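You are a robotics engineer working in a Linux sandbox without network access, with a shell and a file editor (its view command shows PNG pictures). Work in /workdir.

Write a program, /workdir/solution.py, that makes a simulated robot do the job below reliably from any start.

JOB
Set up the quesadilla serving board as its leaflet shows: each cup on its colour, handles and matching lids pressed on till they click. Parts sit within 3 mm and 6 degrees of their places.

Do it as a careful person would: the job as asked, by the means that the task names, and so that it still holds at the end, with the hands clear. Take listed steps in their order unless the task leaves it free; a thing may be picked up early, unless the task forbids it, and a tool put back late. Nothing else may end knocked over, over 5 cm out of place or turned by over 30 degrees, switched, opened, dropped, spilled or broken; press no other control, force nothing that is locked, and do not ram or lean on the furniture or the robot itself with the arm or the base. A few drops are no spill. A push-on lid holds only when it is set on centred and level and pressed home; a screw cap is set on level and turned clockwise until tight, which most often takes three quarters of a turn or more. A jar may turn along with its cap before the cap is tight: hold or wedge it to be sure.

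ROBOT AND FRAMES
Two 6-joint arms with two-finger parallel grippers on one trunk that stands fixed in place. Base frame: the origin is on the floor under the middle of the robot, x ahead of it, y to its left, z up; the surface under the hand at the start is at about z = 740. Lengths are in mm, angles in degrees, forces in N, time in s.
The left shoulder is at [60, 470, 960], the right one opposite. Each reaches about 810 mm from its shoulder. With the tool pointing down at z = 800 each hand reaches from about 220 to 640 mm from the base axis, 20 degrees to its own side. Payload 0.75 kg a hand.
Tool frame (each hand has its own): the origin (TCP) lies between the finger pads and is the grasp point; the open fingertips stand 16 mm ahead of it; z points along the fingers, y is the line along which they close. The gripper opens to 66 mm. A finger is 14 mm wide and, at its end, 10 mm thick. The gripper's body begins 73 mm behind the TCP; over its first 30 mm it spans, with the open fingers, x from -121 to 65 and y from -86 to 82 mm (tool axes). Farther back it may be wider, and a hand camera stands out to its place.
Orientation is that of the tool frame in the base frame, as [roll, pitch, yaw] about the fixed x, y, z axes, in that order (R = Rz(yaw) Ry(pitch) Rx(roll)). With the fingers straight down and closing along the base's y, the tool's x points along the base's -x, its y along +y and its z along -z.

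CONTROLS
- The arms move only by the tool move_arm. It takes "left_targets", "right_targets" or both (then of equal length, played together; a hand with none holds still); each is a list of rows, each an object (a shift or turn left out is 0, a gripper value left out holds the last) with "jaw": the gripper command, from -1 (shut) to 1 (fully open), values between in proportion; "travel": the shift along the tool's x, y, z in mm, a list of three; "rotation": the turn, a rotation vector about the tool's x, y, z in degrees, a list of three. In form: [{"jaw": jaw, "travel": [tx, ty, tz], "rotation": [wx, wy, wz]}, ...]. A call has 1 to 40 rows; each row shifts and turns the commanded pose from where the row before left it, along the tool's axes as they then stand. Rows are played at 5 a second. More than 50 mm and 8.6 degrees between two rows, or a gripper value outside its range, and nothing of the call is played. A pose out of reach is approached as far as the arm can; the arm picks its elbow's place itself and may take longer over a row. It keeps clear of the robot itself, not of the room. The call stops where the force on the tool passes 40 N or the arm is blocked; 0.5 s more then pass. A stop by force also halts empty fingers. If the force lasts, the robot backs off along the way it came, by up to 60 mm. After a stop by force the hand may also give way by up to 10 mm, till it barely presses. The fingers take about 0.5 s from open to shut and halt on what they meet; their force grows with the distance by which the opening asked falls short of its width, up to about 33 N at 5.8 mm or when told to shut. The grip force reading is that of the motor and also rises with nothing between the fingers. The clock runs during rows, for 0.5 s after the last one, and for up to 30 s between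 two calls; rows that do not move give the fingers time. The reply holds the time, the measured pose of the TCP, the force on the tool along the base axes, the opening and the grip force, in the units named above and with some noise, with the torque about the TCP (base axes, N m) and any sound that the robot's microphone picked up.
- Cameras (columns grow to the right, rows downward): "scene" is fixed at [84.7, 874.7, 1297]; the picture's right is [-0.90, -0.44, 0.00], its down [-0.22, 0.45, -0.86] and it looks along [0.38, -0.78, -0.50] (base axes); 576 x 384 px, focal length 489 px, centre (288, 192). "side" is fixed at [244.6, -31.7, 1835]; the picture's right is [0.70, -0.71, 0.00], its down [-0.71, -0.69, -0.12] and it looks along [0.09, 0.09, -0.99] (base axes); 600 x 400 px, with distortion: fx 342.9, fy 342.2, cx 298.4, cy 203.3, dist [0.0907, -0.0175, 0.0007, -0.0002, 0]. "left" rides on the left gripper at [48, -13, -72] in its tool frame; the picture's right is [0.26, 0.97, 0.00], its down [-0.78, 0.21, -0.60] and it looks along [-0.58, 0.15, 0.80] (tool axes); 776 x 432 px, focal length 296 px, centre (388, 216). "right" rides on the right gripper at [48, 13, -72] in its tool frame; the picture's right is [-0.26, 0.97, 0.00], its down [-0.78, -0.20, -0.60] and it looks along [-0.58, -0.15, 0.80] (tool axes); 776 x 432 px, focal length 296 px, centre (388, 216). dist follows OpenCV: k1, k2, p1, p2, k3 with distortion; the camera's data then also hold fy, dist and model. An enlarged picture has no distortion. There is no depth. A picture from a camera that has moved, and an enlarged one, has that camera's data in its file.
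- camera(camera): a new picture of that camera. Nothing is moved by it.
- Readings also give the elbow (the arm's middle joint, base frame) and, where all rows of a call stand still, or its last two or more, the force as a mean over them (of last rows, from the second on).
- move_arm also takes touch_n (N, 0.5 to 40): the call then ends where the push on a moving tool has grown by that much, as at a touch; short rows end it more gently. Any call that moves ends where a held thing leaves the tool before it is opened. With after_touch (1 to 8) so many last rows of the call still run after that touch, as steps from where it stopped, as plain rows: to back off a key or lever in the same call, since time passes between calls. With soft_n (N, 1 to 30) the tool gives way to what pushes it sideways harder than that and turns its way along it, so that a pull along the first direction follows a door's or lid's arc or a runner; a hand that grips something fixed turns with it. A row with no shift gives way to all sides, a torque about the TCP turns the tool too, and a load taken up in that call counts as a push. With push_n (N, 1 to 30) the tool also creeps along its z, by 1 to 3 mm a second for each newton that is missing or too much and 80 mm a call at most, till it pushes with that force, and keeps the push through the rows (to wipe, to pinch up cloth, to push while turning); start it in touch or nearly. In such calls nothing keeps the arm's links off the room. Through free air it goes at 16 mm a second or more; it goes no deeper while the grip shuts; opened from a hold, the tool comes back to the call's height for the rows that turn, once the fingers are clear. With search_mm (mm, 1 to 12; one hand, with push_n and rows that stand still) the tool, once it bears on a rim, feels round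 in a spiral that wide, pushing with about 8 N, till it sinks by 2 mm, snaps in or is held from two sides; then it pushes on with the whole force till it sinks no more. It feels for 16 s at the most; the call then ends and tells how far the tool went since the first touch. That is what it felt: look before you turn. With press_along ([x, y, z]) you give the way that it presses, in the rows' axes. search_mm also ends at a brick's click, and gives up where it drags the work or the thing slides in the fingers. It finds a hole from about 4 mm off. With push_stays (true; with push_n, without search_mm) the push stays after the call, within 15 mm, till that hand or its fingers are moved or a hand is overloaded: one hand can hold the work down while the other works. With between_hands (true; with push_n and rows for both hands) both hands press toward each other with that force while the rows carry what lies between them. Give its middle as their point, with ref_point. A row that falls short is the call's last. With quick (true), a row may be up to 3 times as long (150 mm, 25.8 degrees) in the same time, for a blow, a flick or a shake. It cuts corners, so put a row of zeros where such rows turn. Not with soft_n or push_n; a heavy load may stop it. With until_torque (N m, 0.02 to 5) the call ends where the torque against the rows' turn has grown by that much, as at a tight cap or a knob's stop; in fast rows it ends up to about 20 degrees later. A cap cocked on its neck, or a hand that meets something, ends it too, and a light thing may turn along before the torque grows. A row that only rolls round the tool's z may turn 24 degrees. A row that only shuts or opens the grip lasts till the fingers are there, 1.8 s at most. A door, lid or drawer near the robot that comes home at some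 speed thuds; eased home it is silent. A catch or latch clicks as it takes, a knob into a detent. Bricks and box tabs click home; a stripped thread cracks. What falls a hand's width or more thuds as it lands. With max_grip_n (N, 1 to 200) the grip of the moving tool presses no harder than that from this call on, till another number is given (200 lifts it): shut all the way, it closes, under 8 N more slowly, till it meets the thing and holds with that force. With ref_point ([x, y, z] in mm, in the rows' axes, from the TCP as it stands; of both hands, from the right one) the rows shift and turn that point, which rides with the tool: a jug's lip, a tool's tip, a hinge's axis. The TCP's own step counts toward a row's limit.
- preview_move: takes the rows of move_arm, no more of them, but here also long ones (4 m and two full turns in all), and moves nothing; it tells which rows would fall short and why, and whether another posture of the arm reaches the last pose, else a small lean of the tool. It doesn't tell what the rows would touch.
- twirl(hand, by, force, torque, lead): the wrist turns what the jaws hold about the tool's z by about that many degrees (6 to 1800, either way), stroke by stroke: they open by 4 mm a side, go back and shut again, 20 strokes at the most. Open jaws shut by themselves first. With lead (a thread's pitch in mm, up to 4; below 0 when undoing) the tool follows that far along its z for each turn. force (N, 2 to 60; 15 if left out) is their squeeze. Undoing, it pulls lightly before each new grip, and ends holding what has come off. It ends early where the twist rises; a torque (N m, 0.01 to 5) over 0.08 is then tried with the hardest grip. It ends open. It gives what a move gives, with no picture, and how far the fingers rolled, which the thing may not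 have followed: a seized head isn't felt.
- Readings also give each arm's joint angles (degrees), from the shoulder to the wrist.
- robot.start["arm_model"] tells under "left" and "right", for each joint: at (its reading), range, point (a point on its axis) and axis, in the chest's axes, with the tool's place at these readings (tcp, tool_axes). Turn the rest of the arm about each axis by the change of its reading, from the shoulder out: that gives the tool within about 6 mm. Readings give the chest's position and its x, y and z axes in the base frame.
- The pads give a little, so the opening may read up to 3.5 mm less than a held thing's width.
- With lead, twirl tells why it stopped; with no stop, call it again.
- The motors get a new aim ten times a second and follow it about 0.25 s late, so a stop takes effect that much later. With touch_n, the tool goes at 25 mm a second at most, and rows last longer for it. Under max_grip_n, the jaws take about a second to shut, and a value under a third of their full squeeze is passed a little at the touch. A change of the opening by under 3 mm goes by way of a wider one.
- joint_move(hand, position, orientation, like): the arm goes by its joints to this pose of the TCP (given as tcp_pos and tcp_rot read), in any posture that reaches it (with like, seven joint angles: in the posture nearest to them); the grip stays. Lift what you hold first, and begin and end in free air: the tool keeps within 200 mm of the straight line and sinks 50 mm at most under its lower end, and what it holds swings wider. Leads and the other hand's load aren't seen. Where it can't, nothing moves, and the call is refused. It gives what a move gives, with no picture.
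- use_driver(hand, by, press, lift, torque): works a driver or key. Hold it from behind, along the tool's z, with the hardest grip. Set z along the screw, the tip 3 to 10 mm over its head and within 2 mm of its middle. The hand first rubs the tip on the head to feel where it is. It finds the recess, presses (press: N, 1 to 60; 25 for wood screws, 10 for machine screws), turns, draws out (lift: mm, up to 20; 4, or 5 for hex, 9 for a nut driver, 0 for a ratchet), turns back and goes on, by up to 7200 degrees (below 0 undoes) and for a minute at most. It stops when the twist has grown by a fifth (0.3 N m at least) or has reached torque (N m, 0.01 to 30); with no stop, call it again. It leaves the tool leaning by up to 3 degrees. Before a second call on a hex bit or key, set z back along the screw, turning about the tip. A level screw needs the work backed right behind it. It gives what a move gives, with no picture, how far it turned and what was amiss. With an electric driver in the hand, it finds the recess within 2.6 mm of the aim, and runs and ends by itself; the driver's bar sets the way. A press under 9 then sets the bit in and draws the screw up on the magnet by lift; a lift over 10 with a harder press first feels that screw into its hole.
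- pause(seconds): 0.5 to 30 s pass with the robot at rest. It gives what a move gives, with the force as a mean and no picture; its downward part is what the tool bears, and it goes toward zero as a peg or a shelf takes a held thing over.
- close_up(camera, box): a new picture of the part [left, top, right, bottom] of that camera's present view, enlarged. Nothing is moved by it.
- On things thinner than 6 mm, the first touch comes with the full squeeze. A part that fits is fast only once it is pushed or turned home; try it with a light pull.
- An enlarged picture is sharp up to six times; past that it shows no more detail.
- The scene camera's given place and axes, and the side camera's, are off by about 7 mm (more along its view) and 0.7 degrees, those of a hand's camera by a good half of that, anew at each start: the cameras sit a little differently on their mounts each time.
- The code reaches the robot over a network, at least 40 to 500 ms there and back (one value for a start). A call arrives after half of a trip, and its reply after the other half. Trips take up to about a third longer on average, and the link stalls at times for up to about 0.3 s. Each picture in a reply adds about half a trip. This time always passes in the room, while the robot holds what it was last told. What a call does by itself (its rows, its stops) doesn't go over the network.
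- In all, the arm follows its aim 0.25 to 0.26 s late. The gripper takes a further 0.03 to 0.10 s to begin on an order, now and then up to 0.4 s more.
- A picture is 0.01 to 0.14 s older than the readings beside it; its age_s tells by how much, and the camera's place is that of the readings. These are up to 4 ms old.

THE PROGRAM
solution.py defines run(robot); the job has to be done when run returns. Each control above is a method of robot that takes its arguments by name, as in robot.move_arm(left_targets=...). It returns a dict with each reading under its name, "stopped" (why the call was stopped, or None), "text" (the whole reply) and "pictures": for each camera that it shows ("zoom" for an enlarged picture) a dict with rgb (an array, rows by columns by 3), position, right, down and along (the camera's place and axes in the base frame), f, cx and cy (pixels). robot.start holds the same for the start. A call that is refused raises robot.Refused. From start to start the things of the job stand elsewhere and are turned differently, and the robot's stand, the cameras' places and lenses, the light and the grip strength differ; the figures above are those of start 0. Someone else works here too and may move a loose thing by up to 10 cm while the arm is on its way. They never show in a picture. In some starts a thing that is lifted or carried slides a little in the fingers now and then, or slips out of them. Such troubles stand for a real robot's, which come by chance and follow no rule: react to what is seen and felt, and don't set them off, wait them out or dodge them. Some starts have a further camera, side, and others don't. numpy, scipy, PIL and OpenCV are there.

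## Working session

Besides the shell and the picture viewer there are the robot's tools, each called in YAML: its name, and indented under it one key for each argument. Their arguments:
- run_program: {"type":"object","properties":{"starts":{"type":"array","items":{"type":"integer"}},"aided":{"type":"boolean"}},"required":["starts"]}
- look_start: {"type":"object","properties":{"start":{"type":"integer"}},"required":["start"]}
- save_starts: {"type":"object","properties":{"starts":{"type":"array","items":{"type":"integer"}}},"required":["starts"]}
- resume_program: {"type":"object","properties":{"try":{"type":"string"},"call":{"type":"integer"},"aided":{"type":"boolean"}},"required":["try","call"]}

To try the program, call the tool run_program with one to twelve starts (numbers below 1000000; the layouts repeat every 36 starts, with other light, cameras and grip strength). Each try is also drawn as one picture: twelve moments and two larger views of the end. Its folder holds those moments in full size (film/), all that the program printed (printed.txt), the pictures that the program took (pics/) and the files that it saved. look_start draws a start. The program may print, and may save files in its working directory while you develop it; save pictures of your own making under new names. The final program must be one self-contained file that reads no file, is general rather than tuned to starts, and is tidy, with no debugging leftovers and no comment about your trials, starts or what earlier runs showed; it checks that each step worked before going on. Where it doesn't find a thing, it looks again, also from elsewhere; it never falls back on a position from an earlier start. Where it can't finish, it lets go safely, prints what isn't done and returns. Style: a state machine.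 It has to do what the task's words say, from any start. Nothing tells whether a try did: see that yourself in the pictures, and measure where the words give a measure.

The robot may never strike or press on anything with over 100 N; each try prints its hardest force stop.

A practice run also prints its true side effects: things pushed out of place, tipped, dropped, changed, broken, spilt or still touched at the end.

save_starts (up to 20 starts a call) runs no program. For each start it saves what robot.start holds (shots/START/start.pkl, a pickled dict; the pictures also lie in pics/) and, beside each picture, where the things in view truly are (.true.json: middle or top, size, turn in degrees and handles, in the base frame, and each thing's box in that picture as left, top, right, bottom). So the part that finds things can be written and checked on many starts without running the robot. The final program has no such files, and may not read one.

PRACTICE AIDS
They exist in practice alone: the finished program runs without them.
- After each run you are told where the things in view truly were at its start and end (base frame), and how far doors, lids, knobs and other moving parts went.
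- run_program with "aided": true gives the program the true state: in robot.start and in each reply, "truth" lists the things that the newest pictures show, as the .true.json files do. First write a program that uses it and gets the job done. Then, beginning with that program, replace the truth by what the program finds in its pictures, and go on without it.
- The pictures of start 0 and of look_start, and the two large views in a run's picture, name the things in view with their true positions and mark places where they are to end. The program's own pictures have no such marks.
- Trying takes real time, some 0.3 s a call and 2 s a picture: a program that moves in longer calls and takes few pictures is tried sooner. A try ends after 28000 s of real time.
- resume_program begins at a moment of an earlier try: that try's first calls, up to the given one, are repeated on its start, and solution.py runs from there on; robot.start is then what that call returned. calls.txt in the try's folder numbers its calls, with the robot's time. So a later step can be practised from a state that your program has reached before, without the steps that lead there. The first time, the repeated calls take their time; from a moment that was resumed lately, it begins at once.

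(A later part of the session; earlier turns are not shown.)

```bash
cd /workdir/dev; ls -la; wc -l p[0-9]_*.py; ls /workdir/runs | tail -20; nproc; cat build.py
```

```text
total 472
drwxr-xr-x 4 agent agent  4096 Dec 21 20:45 .
drwxr-xr-x 8 agent agent  4096 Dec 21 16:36 ..
drwxr-xr-x 2 agent agent  4096 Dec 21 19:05 __pycache__
-rw-r--r-- 1 agent agent   308 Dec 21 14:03 a1.py
-rw-r--r-- 1 agent agent   786 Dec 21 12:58 b1.py
-rw-r--r-- 1 agent agent   357 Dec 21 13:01 b2.py
-rw-r--r-- 1 agent agent  2376 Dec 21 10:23 base.py
-rw-r--r-- 1 agent agent   388 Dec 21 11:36 build.py
-rw-r--r-- 1 agent agent  1653 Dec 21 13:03 c1.py
-rw-r--r-- 1 agent agent   782 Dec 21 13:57 c2.py
-rw-r--r-- 1 agent agent  1629 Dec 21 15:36 cmdlog.py
-rw-r--r-- 1 agent agent  1082 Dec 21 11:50 data.py
-rw-r--r-- 1 agent agent  1452 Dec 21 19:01 dbg.py
-rw-r--r-- 1 agent agent  5304 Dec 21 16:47 devlog.py
-rw-r--r-- 1 agent agent   381 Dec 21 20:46 e.py
-rw-r--r-- 1 agent agent  5783 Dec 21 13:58 e1.py
-rw-r--r-- 1 agent agent 13080 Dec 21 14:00 e2.py
-rw-r--r-- 1 agent agent   497 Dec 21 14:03 e3.py
-rw-r--r-- 1 agent agent   170 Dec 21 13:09 ed.py
-rw-r--r-- 1 agent agent  2829 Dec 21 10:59 fitdim.py
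-rw-r--r-- 1 agent agent   423 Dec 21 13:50 j2.py
-rw-r--r-- 1 agent agent  1098 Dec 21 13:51 j3.py
-rw-r--r-- 1 agent agent   860 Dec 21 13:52 j4.py
-rw-r--r-- 1 agent agent   529 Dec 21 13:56 j5.py
-rw-r--r-- 1 agent agent  2030 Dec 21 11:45 joints.py
-rw-r--r-- 1 agent agent  1875 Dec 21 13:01 l1.py
-rwxr-xr-x 1 agent agent   560 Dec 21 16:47 lg.sh
-rw-r--r-- 1 agent agent   245 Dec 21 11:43 mo.py
-rw-r--r-- 1 agent agent 14822 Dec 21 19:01 mock.py
drwxr-xr-x 2 agent agent  4096 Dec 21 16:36 old
-rw-r--r-- 1 agent agent 19529 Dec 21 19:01 p1_geom.py
-rw-r--r-- 1 agent agent  8022 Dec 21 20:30 p2_shapes.py
-rw-r--r-- 1 agent agent 12124 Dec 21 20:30 p3_seeing.py
-rw-r--r-- 1 agent agent 10708 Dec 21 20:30 p4_arm.py
-rw-r--r-- 1 agent agent  6864 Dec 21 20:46 p5_plan.py
-rw-r--r-- 1 agent agent  5771 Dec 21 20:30 p6_world.py
-rw-r--r-- 1 agent agent 28204 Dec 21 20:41 p7_job.py
-rw-r--r-- 1 agent agent   921 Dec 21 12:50 q1.py
-rw-r--r-- 1 agent agent  2112 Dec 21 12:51 q2.py
-rw-r--r-- 1 agent agent  2112 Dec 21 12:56 q3.py
-rw-r--r-- 1 agent agent  1688 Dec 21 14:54 q4.py
-rw-r--r-- 1 agent agent  1933 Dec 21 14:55 q5.py
-rw-r--r-- 1 agent agent  1920 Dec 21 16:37 rec.py
-rw-r--r-- 1 agent agent   915 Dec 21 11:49 replay.py
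-rw-r--r-- 1 agent agent  1539 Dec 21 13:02 s1.py
-rw-r--r-- 1 agent agent   376 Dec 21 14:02 s2.py
-rw-r--r-- 1 agent agent  2516 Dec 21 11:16 shapes_fit.py
-rw-r--r-- 1 agent agent  1136 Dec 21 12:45 snaps.py
-rw-r--r-- 1 agent agent 91222 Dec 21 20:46 sol.py
-rw-r--r-- 1 agent agent   610 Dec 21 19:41 t10.py
-rw-r--r-- 1 agent agent  1706 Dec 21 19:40 t11.py
-rw-r--r-- 1 agent agent   818 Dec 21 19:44 t12.py
-rw-r--r-- 1 agent agent   322 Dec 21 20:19 t13.py
-rw-r--r-- 1 agent agent   489 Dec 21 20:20 t14.py
-rw-r--r-- 1 agent agent   898 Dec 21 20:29 t15.py
-rw-r--r-- 1 agent agent   571 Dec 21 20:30 t16.py
-rw-r--r-- 1 agent agent   531 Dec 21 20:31 t17.py
-rw-r--r-- 1 agent agent   986 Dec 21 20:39 t18.py
-rw-r--r-- 1 agent agent   762 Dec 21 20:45 t19.py
-rw-r--r-- 1 agent agent   668 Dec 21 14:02 t4.py
-rw-r--r-- 1 agent agent  1184 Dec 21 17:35 t5.py
-rw-r--r-- 1 agent agent  1655 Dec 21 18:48 t6.py
-rw-r--r-- 1 agent agent  1083 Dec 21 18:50 t7.py
-rw-r--r-- 1 agent agent  1698 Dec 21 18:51 t8.py
-rw-r--r-- 1 agent agent  1705 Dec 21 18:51 t9.py
-rw-r--r-- 1 agent agent  2417 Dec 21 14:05 tworld.py
-rw-r--r-- 1 agent agent  6827 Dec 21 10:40 v0.py
-rw-r--r-- 1 agent agent   161 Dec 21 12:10 x1.py
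-rw-r--r-- 1 agent agent  2203 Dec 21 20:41 x2.py
-rw-r--r-- 1 agent agent   324 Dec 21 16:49 x3.py
  456 p1_geom.py
  158 p2_shapes.py
  239 p3_seeing.py
  235 p4_arm.py
  129 p5_plan.py
  110 p6_world.py
  589 p7_job.py
 1916 total
021_start12
021_start18
021_start19
021_start8
022_start36
022_start37
022_start38
022_start39
022_start40
022_start41
022_start42
022_start43
023_start44
023_start45
023_start46
023_start48
023_start49
023_start50
023_start51
023_start52
2
import glob,sys
src=''.join(open(f).read() for f in sorted(glob.glob('/workdir/dev/p[0-9]_*.py')))
open('/workdir/dev/sol.py','w').write(src)
if len(sys.argv)>1:
    foot='' if sys.argv[1]=='final' else '\n\nimport sys; sys.path.insert(0,"/workdir/dev")\n'+open('/workdir/dev/'+sys.argv[1]).read()
    open('/workdir/solution.py','w').write(src+foot)
print(len(src.splitlines()),'lines')
```

```bash
cd /workdir/dev; cat p1_geom.py p2_shapes.py
```

```text
import collections
import enum
import functools
import itertools
import re

import cv2
import numpy as np
from scipy.optimize import least_squares
from scipy.spatial import ConvexHull
from scipy.spatial.transform import Rotation

# ---------------------------------------------------------------- geometry (mm, degrees)

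RAD = np.pi / 180
GRAIN = 0.75
UP = np.array([0.0, 0.0, 1.0])
DOWN = np.diag([-1.0, 1.0, -1.0])


def rot(vector):
    return Rotation.from_rotvec(np.asarray(vector, float) * RAD).as_matrix()


def rotvec(R):
    return Rotation.from_matrix(R[..., :3, :3]).as_rotvec() / RAD


def turn(axis, angle):
    """The 4x4 turn about coordinate axis 0, 1 or 2."""
    T, c, s = np.eye(4), np.cos(angle * RAD), np.sin(angle * RAD)
    i, j = (axis + 1) % 3, (axis + 2) % 3
    T[i, i], T[i, j], T[j, i], T[j, j] = c, -s, s, c
    return T


def pose(R=None, p=(0, 0, 0)):
    T = np.eye(4)
    if R is not None:
        T[:3, :3] = R
    T[:3, 3] = p
    return T


def shift(x=0.0, y=0.0, z=0.0):
    return pose(None, (x, y, z))


def flat(x, y, z, yaw=0.0):
    return shift(x, y, z) @ turn(2, yaw)


def inv(T):
    return pose(T[:3, :3].T, -T[:3, :3].T @ T[:3, 3])


def apply(T, points):
    return np.asarray(points, float) @ T[:3, :3].T + T[:3, 3]


def nudge(T, d):
    """T shifted by d[:3] and turned by d[3:], both in its own axes."""
    return T @ pose(rot(d[3:]), d[:3])


def offset(A, B):
    """The nudge that takes A to B."""
    D = inv(A) @ B
    return np.r_[D[:3, 3], rotvec(D)]


def yaw_of(T):
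    return np.arctan2(T[1, 0], T[0, 0]) / RAD


def lean_of(T):
    return np.arccos(np.clip(T[2, 2], -1, 1)) / RAD


def norm(v):
    return float(np.linalg.norm(v))


def apart(A, B):
    return norm((A - B)[:2, 3])


def unit(v):
    return v / (np.linalg.norm(v, axis=-1, keepdims=True) + 1e-12)


# ---------------------------------------------------------------- arm kinematics

HANDS = ("left", "right")
SIDE, OTHER = {"left": 1, "right": -1}, {"left": "right", "right": "left"}
SHOULDER = {hand: np.array([60.0, 470.0 * SIDE[hand], 960.0]) for hand in HANDS}
UPPER_ARM, FOREARM, HAND_LENGTH = 305.85, 300.0, 199.7
REACH = 597.0


def forward(hand, q):
    T = pose(None, SHOULDER[hand]) @ turn(2, q[0]) @ turn(1, q[1]) @ shift(UPPER_ARM)
    T = T @ turn(1, q[2]) @ shift(FOREARM) @ turn(0, q[3]) @ turn(1, q[4]) @ turn(0, q[5])
    return T @ shift(HAND_LENGTH) @ turn(1, 90)


def wrist(hand, T):
    """The wrist's centre, seen from the shoulder."""
    return T[..., :3, 3] - HAND_LENGTH * T[..., :3, 2] - SHOULDER[hand]


def inverse(hand, T):
    w = wrist(hand, T)
    cos = np.clip((w @ w - UPPER_ARM ** 2 - FOREARM ** 2) / (2 * UPPER_ARM * FOREARM), -1, 1)
    elbow = np.arccos(cos)
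    pitch = -np.arctan2(w[2], norm(w[:2])) - np.arctan2(FOREARM * np.sin(elbow), UPPER_ARM + FOREARM * cos)
    q = np.array([np.arctan2(w[1], w[0]), pitch, elbow]) / RAD
    M = (turn(2, q[0]) @ turn(1, q[1] + q[2])).T @ pose(T[:3, :3]) @ turn(1, -90)
    rest = [np.arctan2(M[1, 0], -M[2, 0]), np.arccos(np.clip(M[0, 0], -1, 1)), np.arctan2(M[0, 1], M[0, 2])]
    return np.r_[q, np.array(rest) / RAD]


def nominal_mount(hand):
    """The hand camera's frame (right, down, along) in the tool frame, before calibration."""
    s = SIDE[hand]
    U, _, V = np.linalg.svd([[0.256 * s, -0.7757, -0.5768], [0.9667, 0.2054 * s, 0.1528 * s], [0, -0.5966, 0.8024]])
    return pose(U @ V, (48.2, -12.8 * s, -72.6))


# ---------------------------------------------------------------- shapes

class Solid:
    """A convex piece: its corners, its planes, and samples along its edges."""

    def __init__(self, points, step=2.0, drawn=True):
        points = np.asarray(points, float)
        hull = ConvexHull(points)
        self.corners = points[hull.vertices]
        self.planes = np.unique(hull.equations.round(4), axis=0)
        self.centre = (self.corners.min(0) + self.corners.max(0)) / 2
        self.radius = np.linalg.norm(self.corners - self.centre, axis=1).max()
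        rows = []
        for i, facet in enumerate(hull.simplices if drawn else []):
            for k, j in enumerate(hull.neighbors[i]):
                n1, n2 = hull.equations[i, :3], hull.equations[j, :3]
                if j > i and n1 @ n2 < 0.9995:
                    a, b = points[np.delete(facet, k)]
                    count = max(1, round(norm(b - a) / step))
                    rows += [np.r_[a + (b - a) * (m + 0.5) / count, unit(b - a), n1, n2, norm(b - a) / count / step]
                             for m in range(count)]
        self.edges = np.array(rows).reshape(-1, 13)
        self.struts = points[np.vstack([hull.simplices[:, :2], hull.simplices[:, 1:], hull.simplices[:, ::2]])]

    def depth(self, points):
        """How far each point lies outside (negative: inside), by the nearest plane."""
        return (points @ self.planes[:, :3].T + self.planes[:, 3]).max(1)

    def hides(self, eye, points, margin):
        """Which points are hidden from the eye by this piece, grown by the margin."""
        rays = points - eye
        along = np.clip(rays @ (self.centre - eye) / (rays * rays).sum(1), 0, 1)
        near = np.linalg.norm(eye + along[:, None] * rays - self.centre, axis=1) < self.radius + margin + 1
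        if near.any():
            start = self.planes[:, :3] @ eye + self.planes[:, 3] - margin
            slope = rays[near] @ self.planes[:, :3].T
            t = -start / np.where(np.abs(slope) < 1e-9, 1e-9, slope)
            enter = np.where(slope < 0, t, 0).max(1)
            near[near] = enter < np.where(slope >= 0, t, 1).min(1).clip(None, 1)
        return near


def box(x0, x1, y0, y1, z0, z1):
    return np.array([(x, y, z) for x in (x0, x1) for y in (y0, y1) for z in (z0, z1)], float)


def ring(radius, count):
    a = np.arange(count) * 2 * np.pi / count
    return np.c_[radius * np.cos(a), radius * np.sin(a), 0 * a]


def lathe(profile, sides=32, x=0.0, y=0.0):
    a = np.arange(sides) * 2 * np.pi / sides
    grow = 2 / (1 + np.cos(np.pi / sides))
    return np.vstack([np.c_[x + r * grow * np.cos(a), y + r * grow * np.sin(a), z + 0 * a] for r, z in profile])


def slab(outline, thickness):
    """An outline in the x-z plane, thickened along y."""
    return np.array([(x, y, z) for x, z in outline for y in (-thickness / 2, thickness / 2)], float)


def loop(points, step, contrast=(0, 0, 0), weight=1.0, trim=0.0):
    """Marks along a closed outline on a level face: place, tangent, inward way, contrast, weight."""
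    points, rows = np.asarray(points, float), []
    for a, b in zip(points, np.roll(points, -1, 0)):
        length, t = norm(b - a), unit(b - a)
        count = max(1, round((length - 2 * trim) / step))
        rows += [np.r_[a + t * (trim + (length - 2 * trim) * (m + 0.5) / count), t, np.cross(UP, t), contrast, weight]
                 for m in range(count)]
    return np.array(rows)


def circle(x, y, z, r, step, contrast=(0, 0, 0), weight=1.0):
    sides = max(8, round(2 * np.pi * r / step))
    a = np.arange(sides) * 2 * np.pi / sides
    r = r / np.cos(np.pi / sides)
    return loop(np.c_[x + r * np.cos(a), y + r * np.sin(a), z + 0 * a], 1e3, contrast, weight)


class Shape:
    """Convex pieces with drawn marks on them. The contrast of an edge is the way in which the
    colour features change when going inward across it; all zero if that isn't known."""

    def __init__(self, solids, marks=(), contrast=(0, 0, 0), crease=0.5):
        self.solids, self.contrasts, self.crease = solids, np.broadcast_to(contrast, (len(solids), 3)), crease
        self.marks = np.vstack(marks) if len(marks) else np.zeros((0, 13))
        self.corners = np.vstack([s.corners for s in solids])

    def skin(self):
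        """Points on the surface, about 3 mm apart along the edges."""
        points = np.vstack([np.linspace(a, b, 2 + int(norm(b - a) / 3)) for s in self.solids for a, b in s.struts])
        return points[np.unique(np.floor(points / 3), axis=0, return_index=True)[1]]

    def hides(self, eye, points, margin):
        hidden = np.zeros(len(points), bool)
        for solid in self.solids:
            hidden |= solid.hides(eye, points, margin)
        return hidden

    def seen_marks(self, eye):
        marks = self.marks[self.marks[:, 2] < eye[2]]
        return marks[~self.hides(eye, marks[:, :3], -0.3)]

    def outline(self, eye):
        """All edge samples that can be seen from the eye, in the form of marks."""
        found = [self.seen_marks(eye)]
        for solid, contrast in zip(self.solids, self.contrasts):
            E = solid.edges
            front1, front2 = (((eye - E[:, :3]) * E[:, k:k + 3]).sum(1) > 0 for k in (6, 9))
            rim = front1 != front2
            keep = rim | (front1 & front2 & ((E[:, 6:9] * E[:, 9:12]).sum(1) < 0.6) & (self.crease > 0))
            E, rim = E[keep], rim[keep]
            seen, backed = np.ones(len(E), bool), np.zeros(len(E), bool)
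            beyond = E[:, :3] + 100 * unit(E[:, :3] - eye)
            for other in self.solids:
                if other is not solid and len(E):
                    seen &= ~other.hides(eye, E[:, :3], 0.2)
                    backed |= other.hides(eye, beyond, 0.0)
            free = rim & ~backed
            marks = np.c_[E[:, :6], -(E[:, 6:9] + E[:, 9:12]), free[:, None] * contrast,
                          E[:, 12] * np.where(free, 1.0, self.crease)]
            found.append(marks[seen & (marks[:, 12] > 0)])
        return np.vstack(found)


def moved(shape, A, B):
    """How far a shape's corners move, at the most, from one pose to another."""
    return np.linalg.norm(apply(A, shape.corners) - apply(B, shape.corners), axis=1).max()


class Group:
    """Shapes that stand fixed to each other, each with its pose in the group's frame. The first counts most."""

    def __init__(self, members):
        self.members = members
        self.corners = np.vstack([apply(T, shape.corners) for shape, T in members])

    def outline(self, eye):
        found = []
        for i, (shape, T) in enumerate(self.members):
            marks = shape.outline(apply(inv(T), eye))
            marks = np.c_[apply(T, marks[:, :3]), marks[:, 3:6] @ T[:3, :3].T, marks[:, 6:9] @ T[:3, :3].T, marks[:, 9:]]
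            found.append(np.c_[marks[:, :12], marks[:, 12] * (0.4 if i else 1), np.full(len(marks), i)])
        marks = np.vstack(found)
        for i, (shape, T) in enumerate(self.members):
            back = inv(T)
            marks = marks[~shape.hides(apply(back, eye), apply(back, marks[:, :3]), 0.3) | (marks[:, 13] == i)]
        return marks[:, :13]


# ---------------------------------------------------------------- pictures and model fitting

def camera_frame(picture):
    U, _, V = np.linalg.svd(np.array([picture["right"], picture["down"], picture["along"]]).T)
    return pose(U @ V, picture["position"])


class View:
    """A picture with its camera frame and its colour features (brightness, redness, yellowness)."""

    def __init__(self, picture, frame, blockers=()):
        self.frame, self.blockers = frame, list(blockers)
        self.f, self.centre = picture["f"], np.array([picture["cx"], picture["cy"]]) - 0.5
        rgb = picture["rgb"].astype(np.float32)
        self.size = np.array(rgb.shape[1::-1])
        rgb /= max(np.percentile(rgb[::4, ::4].mean(2), 88), 8.0)
        log = np.log(rgb + 0.06)
        light = 2 * np.sqrt(rgb @ np.float32([0.3, 0.59, 0.11]) + 0.01)
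        self.features = np.dstack([light, 0.7 * (log[..., 0] - log[..., 1]), 0.7 * (log[..., 1] - log[..., 2])])
        self.classes = {}

    @property
    def eye(self):
        return self.frame[:3, 3]

    @functools.lru_cache(maxsize=10)
    def smooth(self, sigma):
        return cv2.GaussianBlur(self.features, (0, 0), sigma)

    def free(self):
        """The pixels that no blocker covers."""
        mask = np.ones(self.size[::-1], np.uint8)
        for shape, T in self.blockers:
            for solid in shape.solids:
                corners = apply(T, solid.corners)
                if ((corners - self.eye) @ self.frame[:3, 2]).max() > 0:
                    hull = cv2.convexHull(self.project(corners).clip(-3e4, 3e4).astype(np.int32))
                    cv2.fillConvexPoly(mask, hull, 0)
        return cv2.erode(mask, np.ones((7, 7)))

    def project(self, points):
        X = apply(inv(self.frame), points)
        return self.centre + self.f * X[..., :2] / np.maximum(X[..., 2:], 1.0)

    def cast(self, pixels, z):
        """Where the rays through the pixels meet the level plane at height z."""
        pixels = np.asarray(pixels, float)
        rays = np.c_[(pixels - self.centre) / self.f, np.ones(len(pixels))] @ self.frame[:3, :3].T
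        return self.eye + rays * ((z - self.eye[2]) / np.minimum(rays[:, 2], -1e-3))[:, None]

    def sees(self, points, blockers=(), margin=1.5):
        uv = self.project(points)
        seen = ((uv > 3) & (uv < self.size - 4)).all(1) & ((points - self.eye) @ self.frame[:3, 2] > 15)
        for shape, T in self.blockers + list(blockers):
            if seen.any():
                back = inv(T)
                seen[seen] = ~shape.hides(apply(back, self.eye), apply(back, points[seen]), margin)
        return seen

    def sample(self, pixels, sigma=0.6):
        return cv2.remap(self.smooth(round(sigma * 5) / 5), np.atleast_3d(pixels).astype(np.float32), None, cv2.INTER_LINEAR,
                         borderMode=cv2.BORDER_REPLICATE)


class Edges:
    """The edges that a shape at a pose should show in a view, and how they move when it is nudged.
    They are measured in grains: pixels, or more than that where a pixel is finer than the shapes are true."""

    def __init__(self, view, shape, T, blockers):
        marks = shape.outline(apply(inv(T), view.eye))
        self.total = marks[:, 12].sum()
        marks = marks[view.sees(apply(T, marks[:, :3]), blockers)]
        self.view, self.marks, self.contrast = view, marks, marks[:, 9:12]
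        M = inv(view.frame) @ T
        X, R = apply(M, marks[:, :3]), M[:3, :3]
        self.uv = view.centre + view.f * X[:, :2] / X[:, 2:]
        tangent = marks[:, 3:6] @ R.T
        tangent = tangent[:, :2] - X[:, :2] / X[:, 2:] * tangent[:, 2:]
        self.weight = marks[:, 12] * np.clip(1.5 * np.linalg.norm(tangent, axis=1), 0, 1)
        self.tangent = unit(tangent)
        normal = self.tangent[:, ::-1] * (1, -1)
        slope = np.c_[normal, -(normal * X[:, :2]).sum(1) / X[:, 2]] * (view.f / X[:, 2:]) @ R
        inward = np.where((slope * marks[:, 6:9]).sum(1) < 0, -1.0, 1.0)[:, None]
        grain = np.clip(GRAIN * view.f / X[:, 2:], 1, 2.4)
        self.normal, slope = normal * inward * grain, slope * inward / grain
        self.tangent, self.blur = self.tangent * grain, 0.6 * np.median(grain) if len(X) else 0.6
        self.jacobian = np.c_[slope, np.cross(marks[:, :3], slope) * RAD]

    def responses(self, half, step):
        """Edge strength along each sample's normal, at 2 * half + 1 places."""
        k = np.arange(-half - 1, half + 2) * step
        line = self.uv[:, None] + k[None, :, None] * self.normal[:, None]
        along = 1.3 * step * self.tangent[:, None]
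        values = sum(self.view.sample(line + s * along, self.blur * step) for s in (-1, 0, 1)) / 3
        change = (values[:, 2:] - values[:, :-2]) / 2
        strength = np.linalg.norm(change, axis=2)
        signed = (change * self.contrast[:, None]).sum(2)
        known = self.contrast.any(1)[:, None]
        inside = ((line > 0) & (line < self.view.size - 1)).all(2)[:, 1:-1]
        return np.where(known, np.sqrt(np.clip(signed, 0, None) * strength), strength) * inside


class Fit:
    """A fitted pose with its support (share of the seen edges found) and its information matrix."""

    def __init__(self, T, support=0.0, seen=0.0, share=0.0, information=None):
        self.T, self.support, self.seen, self.share = T, support, seen, share
        self.information = np.zeros((6, 6)) if information is None else information


def search(edges, spread, start, rng):
    """The best nudge (in standard deviations) over whole response profiles, by cross-entropy search."""
    moves = np.hstack([e.jacobian.T for e in edges]).T @ spread
    step = float(np.clip(np.percentile(np.linalg.norm(moves, axis=1), 80) / 8, 1.0, 6.0))
    half = 30
    table = np.vstack([e.responses(half, step) for e in edges])
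    table = table / (table + 0.04)
    table = (table - table.mean(1, keepdims=True)) * np.concatenate([e.weight for e in edges])[:, None]
    table[:, [0, -1]] = 0
    pick = rng.permutation(len(table))[:350]
    table, moves = table[pick].astype(np.float32), (moves[pick] / step).astype(np.float32)
    rows = np.arange(len(table)) * table.shape[1]
    scale = np.abs(table).max(1).sum() + 1e-6

    def score(z):
        index = np.clip(z.astype(np.float32) @ moves.T + (half + 0.5), 0, 2 * half).astype(np.int32)
        return table.ravel()[index + rows].sum(1) / scale - 0.006 * ((z + start) ** 2).sum(1)

    n = spread.shape[1]
    z = np.vstack([np.zeros(n), rng.normal(size=(4000, n)) * rng.choice([0.4, 0.9, 1.4], (4000, 1)) - start])
    for width in (0.35, 0.2, 0.12, 0.07, 0.04):
        elite = z[np.argsort(-score(z))[:24]]
        z = np.vstack([elite, np.repeat(elite, 30, 0) + rng.normal(size=(720, n)) * width])
    return z[np.argmax(score(z))], step


def track(views, shape, T, sigma, blockers=(), coarse=True):
    """Fits a shape to one or more views. sigma holds the prior's standard deviations of a nudge
    of T, or is a matrix whose columns are such nudges."""
    sigma = np.asarray(sigma, float)
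    spread = np.diag(sigma)[:, sigma > 0] if sigma.ndim == 1 else sigma
    z, rng, step = np.zeros(spread.shape[1]), np.random.default_rng(0), 1.0

    def edges_now():
        found = [Edges(view, shape, nudge(T, spread @ z), blockers) for view in views]
        return [e for e in found if len(e.uv)]

    for narrow in (1.0, 0.35) if coarse else ():
        edges = edges_now()
        if sum(len(e.uv) for e in edges) < 8:
            return Fit(T)
        dz, step = search(edges, spread * narrow, z * (narrow == 1), rng)
        z = z + dz * narrow
    for half, step in ((4, min(max(step, 1.5), 3.0)), (4, 1.0), (3, 1.0)):
        edges = edges_now()
        if sum(len(e.uv) for e in edges) < 8:
            return Fit(T)
        table = np.vstack([e.responses(half, step) for e in edges])
        rows = np.arange(len(table))
        peak = (table * np.exp(-0.5 * (np.arange(-half, half + 1) / half) ** 2))[:, 1:-1].argmax(1) + 1
        a, b, c = table[rows, peak - 1], table[rows, peak], table[rows, peak + 1]
        found = (peak - half + np.clip((a - c) / (2 * (a - 2 * b + c) - 1e-9), -1, 1)) * step
        weight = np.concatenate([e.weight for e in edges])
        quality = b ** 2 / (b ** 2 + 0.02 ** 2) * (b > 0.9 * np.maximum(a, c))
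        J = np.vstack([e.jacobian for e in edges])
        A, dz = J @ spread, 0 * z
        for _ in range(6):
            agree = quality / (1 + ((found - A @ dz) / (0.45 * half * step)) ** 2) ** 2
            w = weight * agree * min(1.0, 60 / weight.sum())
            dz = np.linalg.solve(A.T @ (A * w[:, None]) + np.eye(len(z)), A.T @ (w * found) - z)
        z = z + dz
    seen = sum(e.marks[:, 12].sum() for e in edges)
    return Fit(nudge(T, spread @ z), float(weight @ agree / weight.sum()), float(weight.sum()),
               float(seen / sum(e.total for e in edges)), J.T @ (J * w[:, None]))


# ---------------------------------------------------------------- the things of the job

TABLE_Z, BOARD_Z = 740.0, 764.0
SLOTS = [-112.0 + 29 * k for k in range(5)]
WELL_U, HOLE_U, PEG_U, PEG_V = 54.0, 105.0, 143.0, 36.0
RACK_SLOTS, RACK_HOLES, RACK_HOLE_Y = (-60, -30, 0, 30, 60), (-50, 0, 50), -80
DISH_Z = 68.5
LANES = {"red": -63.0, "white": 0.0, "green": 63.0}
DARKER, YELLOWER = (-1, 0, 0), (0, 0, 1)
TINT = {"red": (0, 1, 0), "white": (0.7, -0.5, -0.5), "green": (0, -1, 0)}


def rectangle(x0, x1, y0, y1, z=0.0):
    return [(x0, y0, z), (x1, y0, z), (x1, y1, z), (x0, y1, z)]


class BoardShape(Shape):
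    """The board, with its origin in the middle of its top and x toward the wells."""

    def __init__(self):
        marks = [loop(rectangle(u - 3.6, u + 3.6, -25.6, 25.6), 3, DARKER, trim=1) for u in SLOTS]
        for colour, v in LANES.items():
            marks += [circle(WELL_U, v, -9.6, 14, 3, TINT[colour]), circle(WELL_U, v, 0, 24, 4, DARKER, 0.4),
                      circle(HOLE_U, v, 0, 4.8, 2, DARKER)]
        marks.append(loop(rectangle(-160, 160, -100, 100), 6, DARKER, 0.5, trim=2))
        super().__init__([Solid(box(-160, 160, -100, 100, -24, 0), drawn=False)], marks)

    def seen_marks(self, eye):
        place, inward = self.marks[:, :3], self.marks[:, 6:9]
        at_top = place + (eye - place) * (place[:, 2:] / (place[:, 2:] - eye[2]))
        sunk = (place[:, 2] < 0) & (np.linalg.norm((at_top - place - 14 * inward)[:, :2], axis=1) > 22.5)
        facing = ((eye - place) * inward).sum(1) < 0
        near_side = (self.marks[:, 12] == 0.5) & facing
        return self.marks[~(sunk | near_side)]


def rack_shape():
    slots = [loop(rectangle(x - 3.6, x + 3.6, -25.6, 25.6, 18), 3, DARKER, 0.6, trim=1) for x in RACK_SLOTS]
    holes = [circle(x, RACK_HOLE_Y, 18, 4.8, 2, DARKER, 0.6) for x in RACK_HOLES]
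    return Shape([Solid(box(-72.4, 72.4, -96.5, 48.7, 0, 18))], slots + holes, crease=0.7)


def cup_shape(colour):
    wall, rim = lathe([(20.2, 0), (23.4, 18), (25.2, 31.8)]), lathe([(26, 31.8), (26, 32.7), (25.1, 33.6)])
    return Shape([Solid(wall, drawn=False), Solid(rim)], [circle(0, 0, 33.6, 22.8, 2, weight=0.7)], TINT[colour], 0.8)


def lid_shape(colour):
    return Shape([Solid(lathe([(26.7, 5), (26.7, 8.1), (26, 8.8)])), Solid(lathe([(7.4, 8.8), (7.4, 21.6)], 16), 1.5),
                  Solid(lathe([(8.3, 21.6), (8.3, 23.5), (7.3, 24.5)], 16), 1.5)], contrast=TINT[colour], crease=0.3)


def rounded(x, z, radius, count=5):
    """A quarter circle that rounds the corner at (x, z)."""
    return [(x - radius + radius * np.cos(a), z - radius + radius * np.sin(a)) for a in np.linspace(0, np.pi / 2, count)]


def handle_shape():
    bar = np.vstack([box(-49.7 + 6.9 - y, 49.7 - 6.9 + y, -y, y, 32.3 - z, 32.3 + z) for y, z in rounded(6.9, 5.8, 3.5, 3)])
    posts = [Solid(lathe([(7.9, 0), (7.9, 26.5)], 16, x)) for x in (-PEG_V, PEG_V)]
    return Shape([Solid(bar)] + posts, contrast=DARKER, crease=0)


def divider_shape():
    plate = [(side * x, z) for side in (1, -1) for x, z in rounded(41, 45.8, 8) + [(41, 12)]]
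    return Shape([Solid(slab(plate, 5.8)), Solid(box(-25, 25, -2.9, 2.9, 0, 12))], crease=0.7)


def spoon_shape():
    dish = [np.insert(ring(k, 24)[:, :2] * (11.2, 16.1) + (0, DISH_Z), 1, y, axis=1)
            for k, y in ((1, -2.45), (0.945, -0.2), (0.66, 1.8), (0.35, 2.75))]
    return Shape([Solid(lathe([(3.9, 0), (3.9, 55.6)], 12), 2.5), Solid(np.vstack(dish), 1.2)], crease=0.1)


def quesadilla_shape():
    arc, inner = (ring(1, 32)[:17, :2] * size for size in ((52.3, 51.7), (51.6, 50.3)))
    seams = [np.r_[np.insert(a + t * (b - a), 1, side * 4.6), np.insert(unit(b - a), 1, 0), 0, -side, 0, YELLOWER, 1]
             for side in (1, -1) for a, b in zip(arc, arc[1:]) for t in (1 / 6, 3 / 6, 5 / 6)]
    layers = [Solid(slab(inner, 9.1), 0.7)] + [Solid(slab(arc, 2.8) + (0, y, 0)) for y in (-5.95, 5.95)]
    return Shape(layers, [np.array(seams)], [YELLOWER, (0, 0, 0), (0, 0, 0)], crease=0)


FINGER_WEDGE = np.array([(x, y, 16.0) for x in (8.2, -1.7) for y in (0.1, 1.95)]
                        + [(x, y, -36.4) for x in (18.65, -20.7) for y in (5.4, 25.0)])
FINGER_ROOT = np.array([(x, y, z) for x, z, y0, y1 in ((18, -36, 5, 25), (-21, -36, 5, 25), (25, -46, 6, 30),
                                                       (28, -58, 6, 32), (25, -75, 6, 34), (-32, -60, 6, 32),
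                                                       (-32, -75, 6, 34)) for y in (y0, y1)], float)
FINGERTIP = np.array([3.3, 0.0, 16.0])
FINGER = [Solid(box(-3.7, 10.3, 0, 10, -4, 16)), Solid(FINGER_WEDGE), Solid(FINGER_ROOT)]
HAND_BODY = [Solid(box(*sides), drawn=False) for sides in ((-122, -30, -28, 28, -140, -92), (-32, 32, -86, 86, -115, -73),
                                                           (30, 66, -32, 32, -105, -68), (-45, 45, -45, 45, -230, -110))]


@functools.lru_cache(maxsize=None)
def fingers(opening, drawn=False):
    return Shape([Solid((piece + (0, opening / 2, 0)) * (1, side, 1), 1.0, drawn and piece is FINGER_WEDGE)
                  for side in (1, -1) for piece in (FINGER_WEDGE, FINGER_ROOT)], contrast=DARKER, crease=0)


class Kind:
    """A sort of part. Its origin is the middle of its foot, and x is its long axis. It is gripped across y
    at grip_z, where it is so wide, with the jaws open by spare more; it enters its seat by depth."""

    def __init__(self, name, shape, colour=None, width=0.0, grip_z=0.0, spare=0.0, squeeze=0.0, depth=0.0, round_=False):
        self.name, self.shape, self.colour, self.round = name, shape, colour, round_
        self.title, self.clicks = f"{colour} {name}" if round_ else name, name in ("handle", "lid")
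        self.width, self.grip_z, self.spare, self.squeeze, self.depth = width, grip_z, spare, squeeze, depth
        self.height = shape.corners[:, 2].max()
        self.turns = range(0, 360, 15) if round_ else (0, 180)
        self.leans = sorted(range(0 if round_ or name == "spoon" else -56, 57, 8), key=abs)


BOARD = Kind("board", BoardShape())
RACK = Kind("rack", rack_shape(), "grey")
HANDLE = Kind("handle", handle_shape(), "black", 14, 33, 18, 200, 10)
DIVIDER = Kind("divider", divider_shape(), None, 6, 35, 12, 200, 12)
SPOON = Kind("spoon", spoon_shape(), None, 7, 46, 24, 22, 16)
QUESADILLA = Kind("quesadilla", quesadilla_shape(), "orange", 15, 44, 10, 15, 34)
CUPS = {c: Kind("cup", cup_shape(c), c, 52, 26, 14, 20, 9, True) for c in LANES}
LIDS = {c: Kind("lid", lid_shape(c), c, 16, 19, 18, 200, 5, True) for c in LANES}
RACK_SEATS = [(DIVIDER, flat(x, 0, 6, 90)) for x in RACK_SLOTS] + [(SPOON, flat(x, RACK_HOLE_Y, 4)) for x in RACK_HOLES]
LEAFLET_STEPS = [
    [(HANDLE, flat(u, 0, 0, 90)) for u in (-PEG_U, PEG_U)],
    [(DIVIDER, flat(u, 0, -12, 90)) for u in SLOTS],
    [(CUPS[c], flat(WELL_U, v, -9)) for c, v in LANES.items()],
    [(LIDS[c], flat(WELL_U, v, 19.5)) for c, v in LANES.items()],
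    [(SPOON, flat(HOLE_U, v, -16)) for v in LANES.values()],
    [(QUESADILLA, flat(u + 14.5, 0, 0, 90)) for u in SLOTS[:4]],
]


class Thing:
    """Something in the room. If it stands in a carrier (the board, the rack or a hand), it moves with that."""

    def __init__(self, kind, local=None, carrier=None):
        self.kind, self.local, self.carrier, self.haunts = kind, local, carrier, []

    @property
    def located(self):
        return self.local is not None and (self.carrier is None or self.carrier.located)

    @property
    def T(self):
        return self.carrier.T @ self.local if self.carrier else self.local

    def put(self, T, carrier=None):
        self.carrier, self.local = carrier, inv(carrier.T) @ T if carrier else T


class Seat(Thing):
    """A place for a part, which it enters by depth. One that belongs to no step of the leaflet is a stop on the way."""

    def __init__(self, kind, local, carrier, depth=0.0, step=None):
        super().__init__(kind, local, carrier)
        self.depth, self.step = depth, step
        self.part, self.tries, self.attempts = None, 0, []
```

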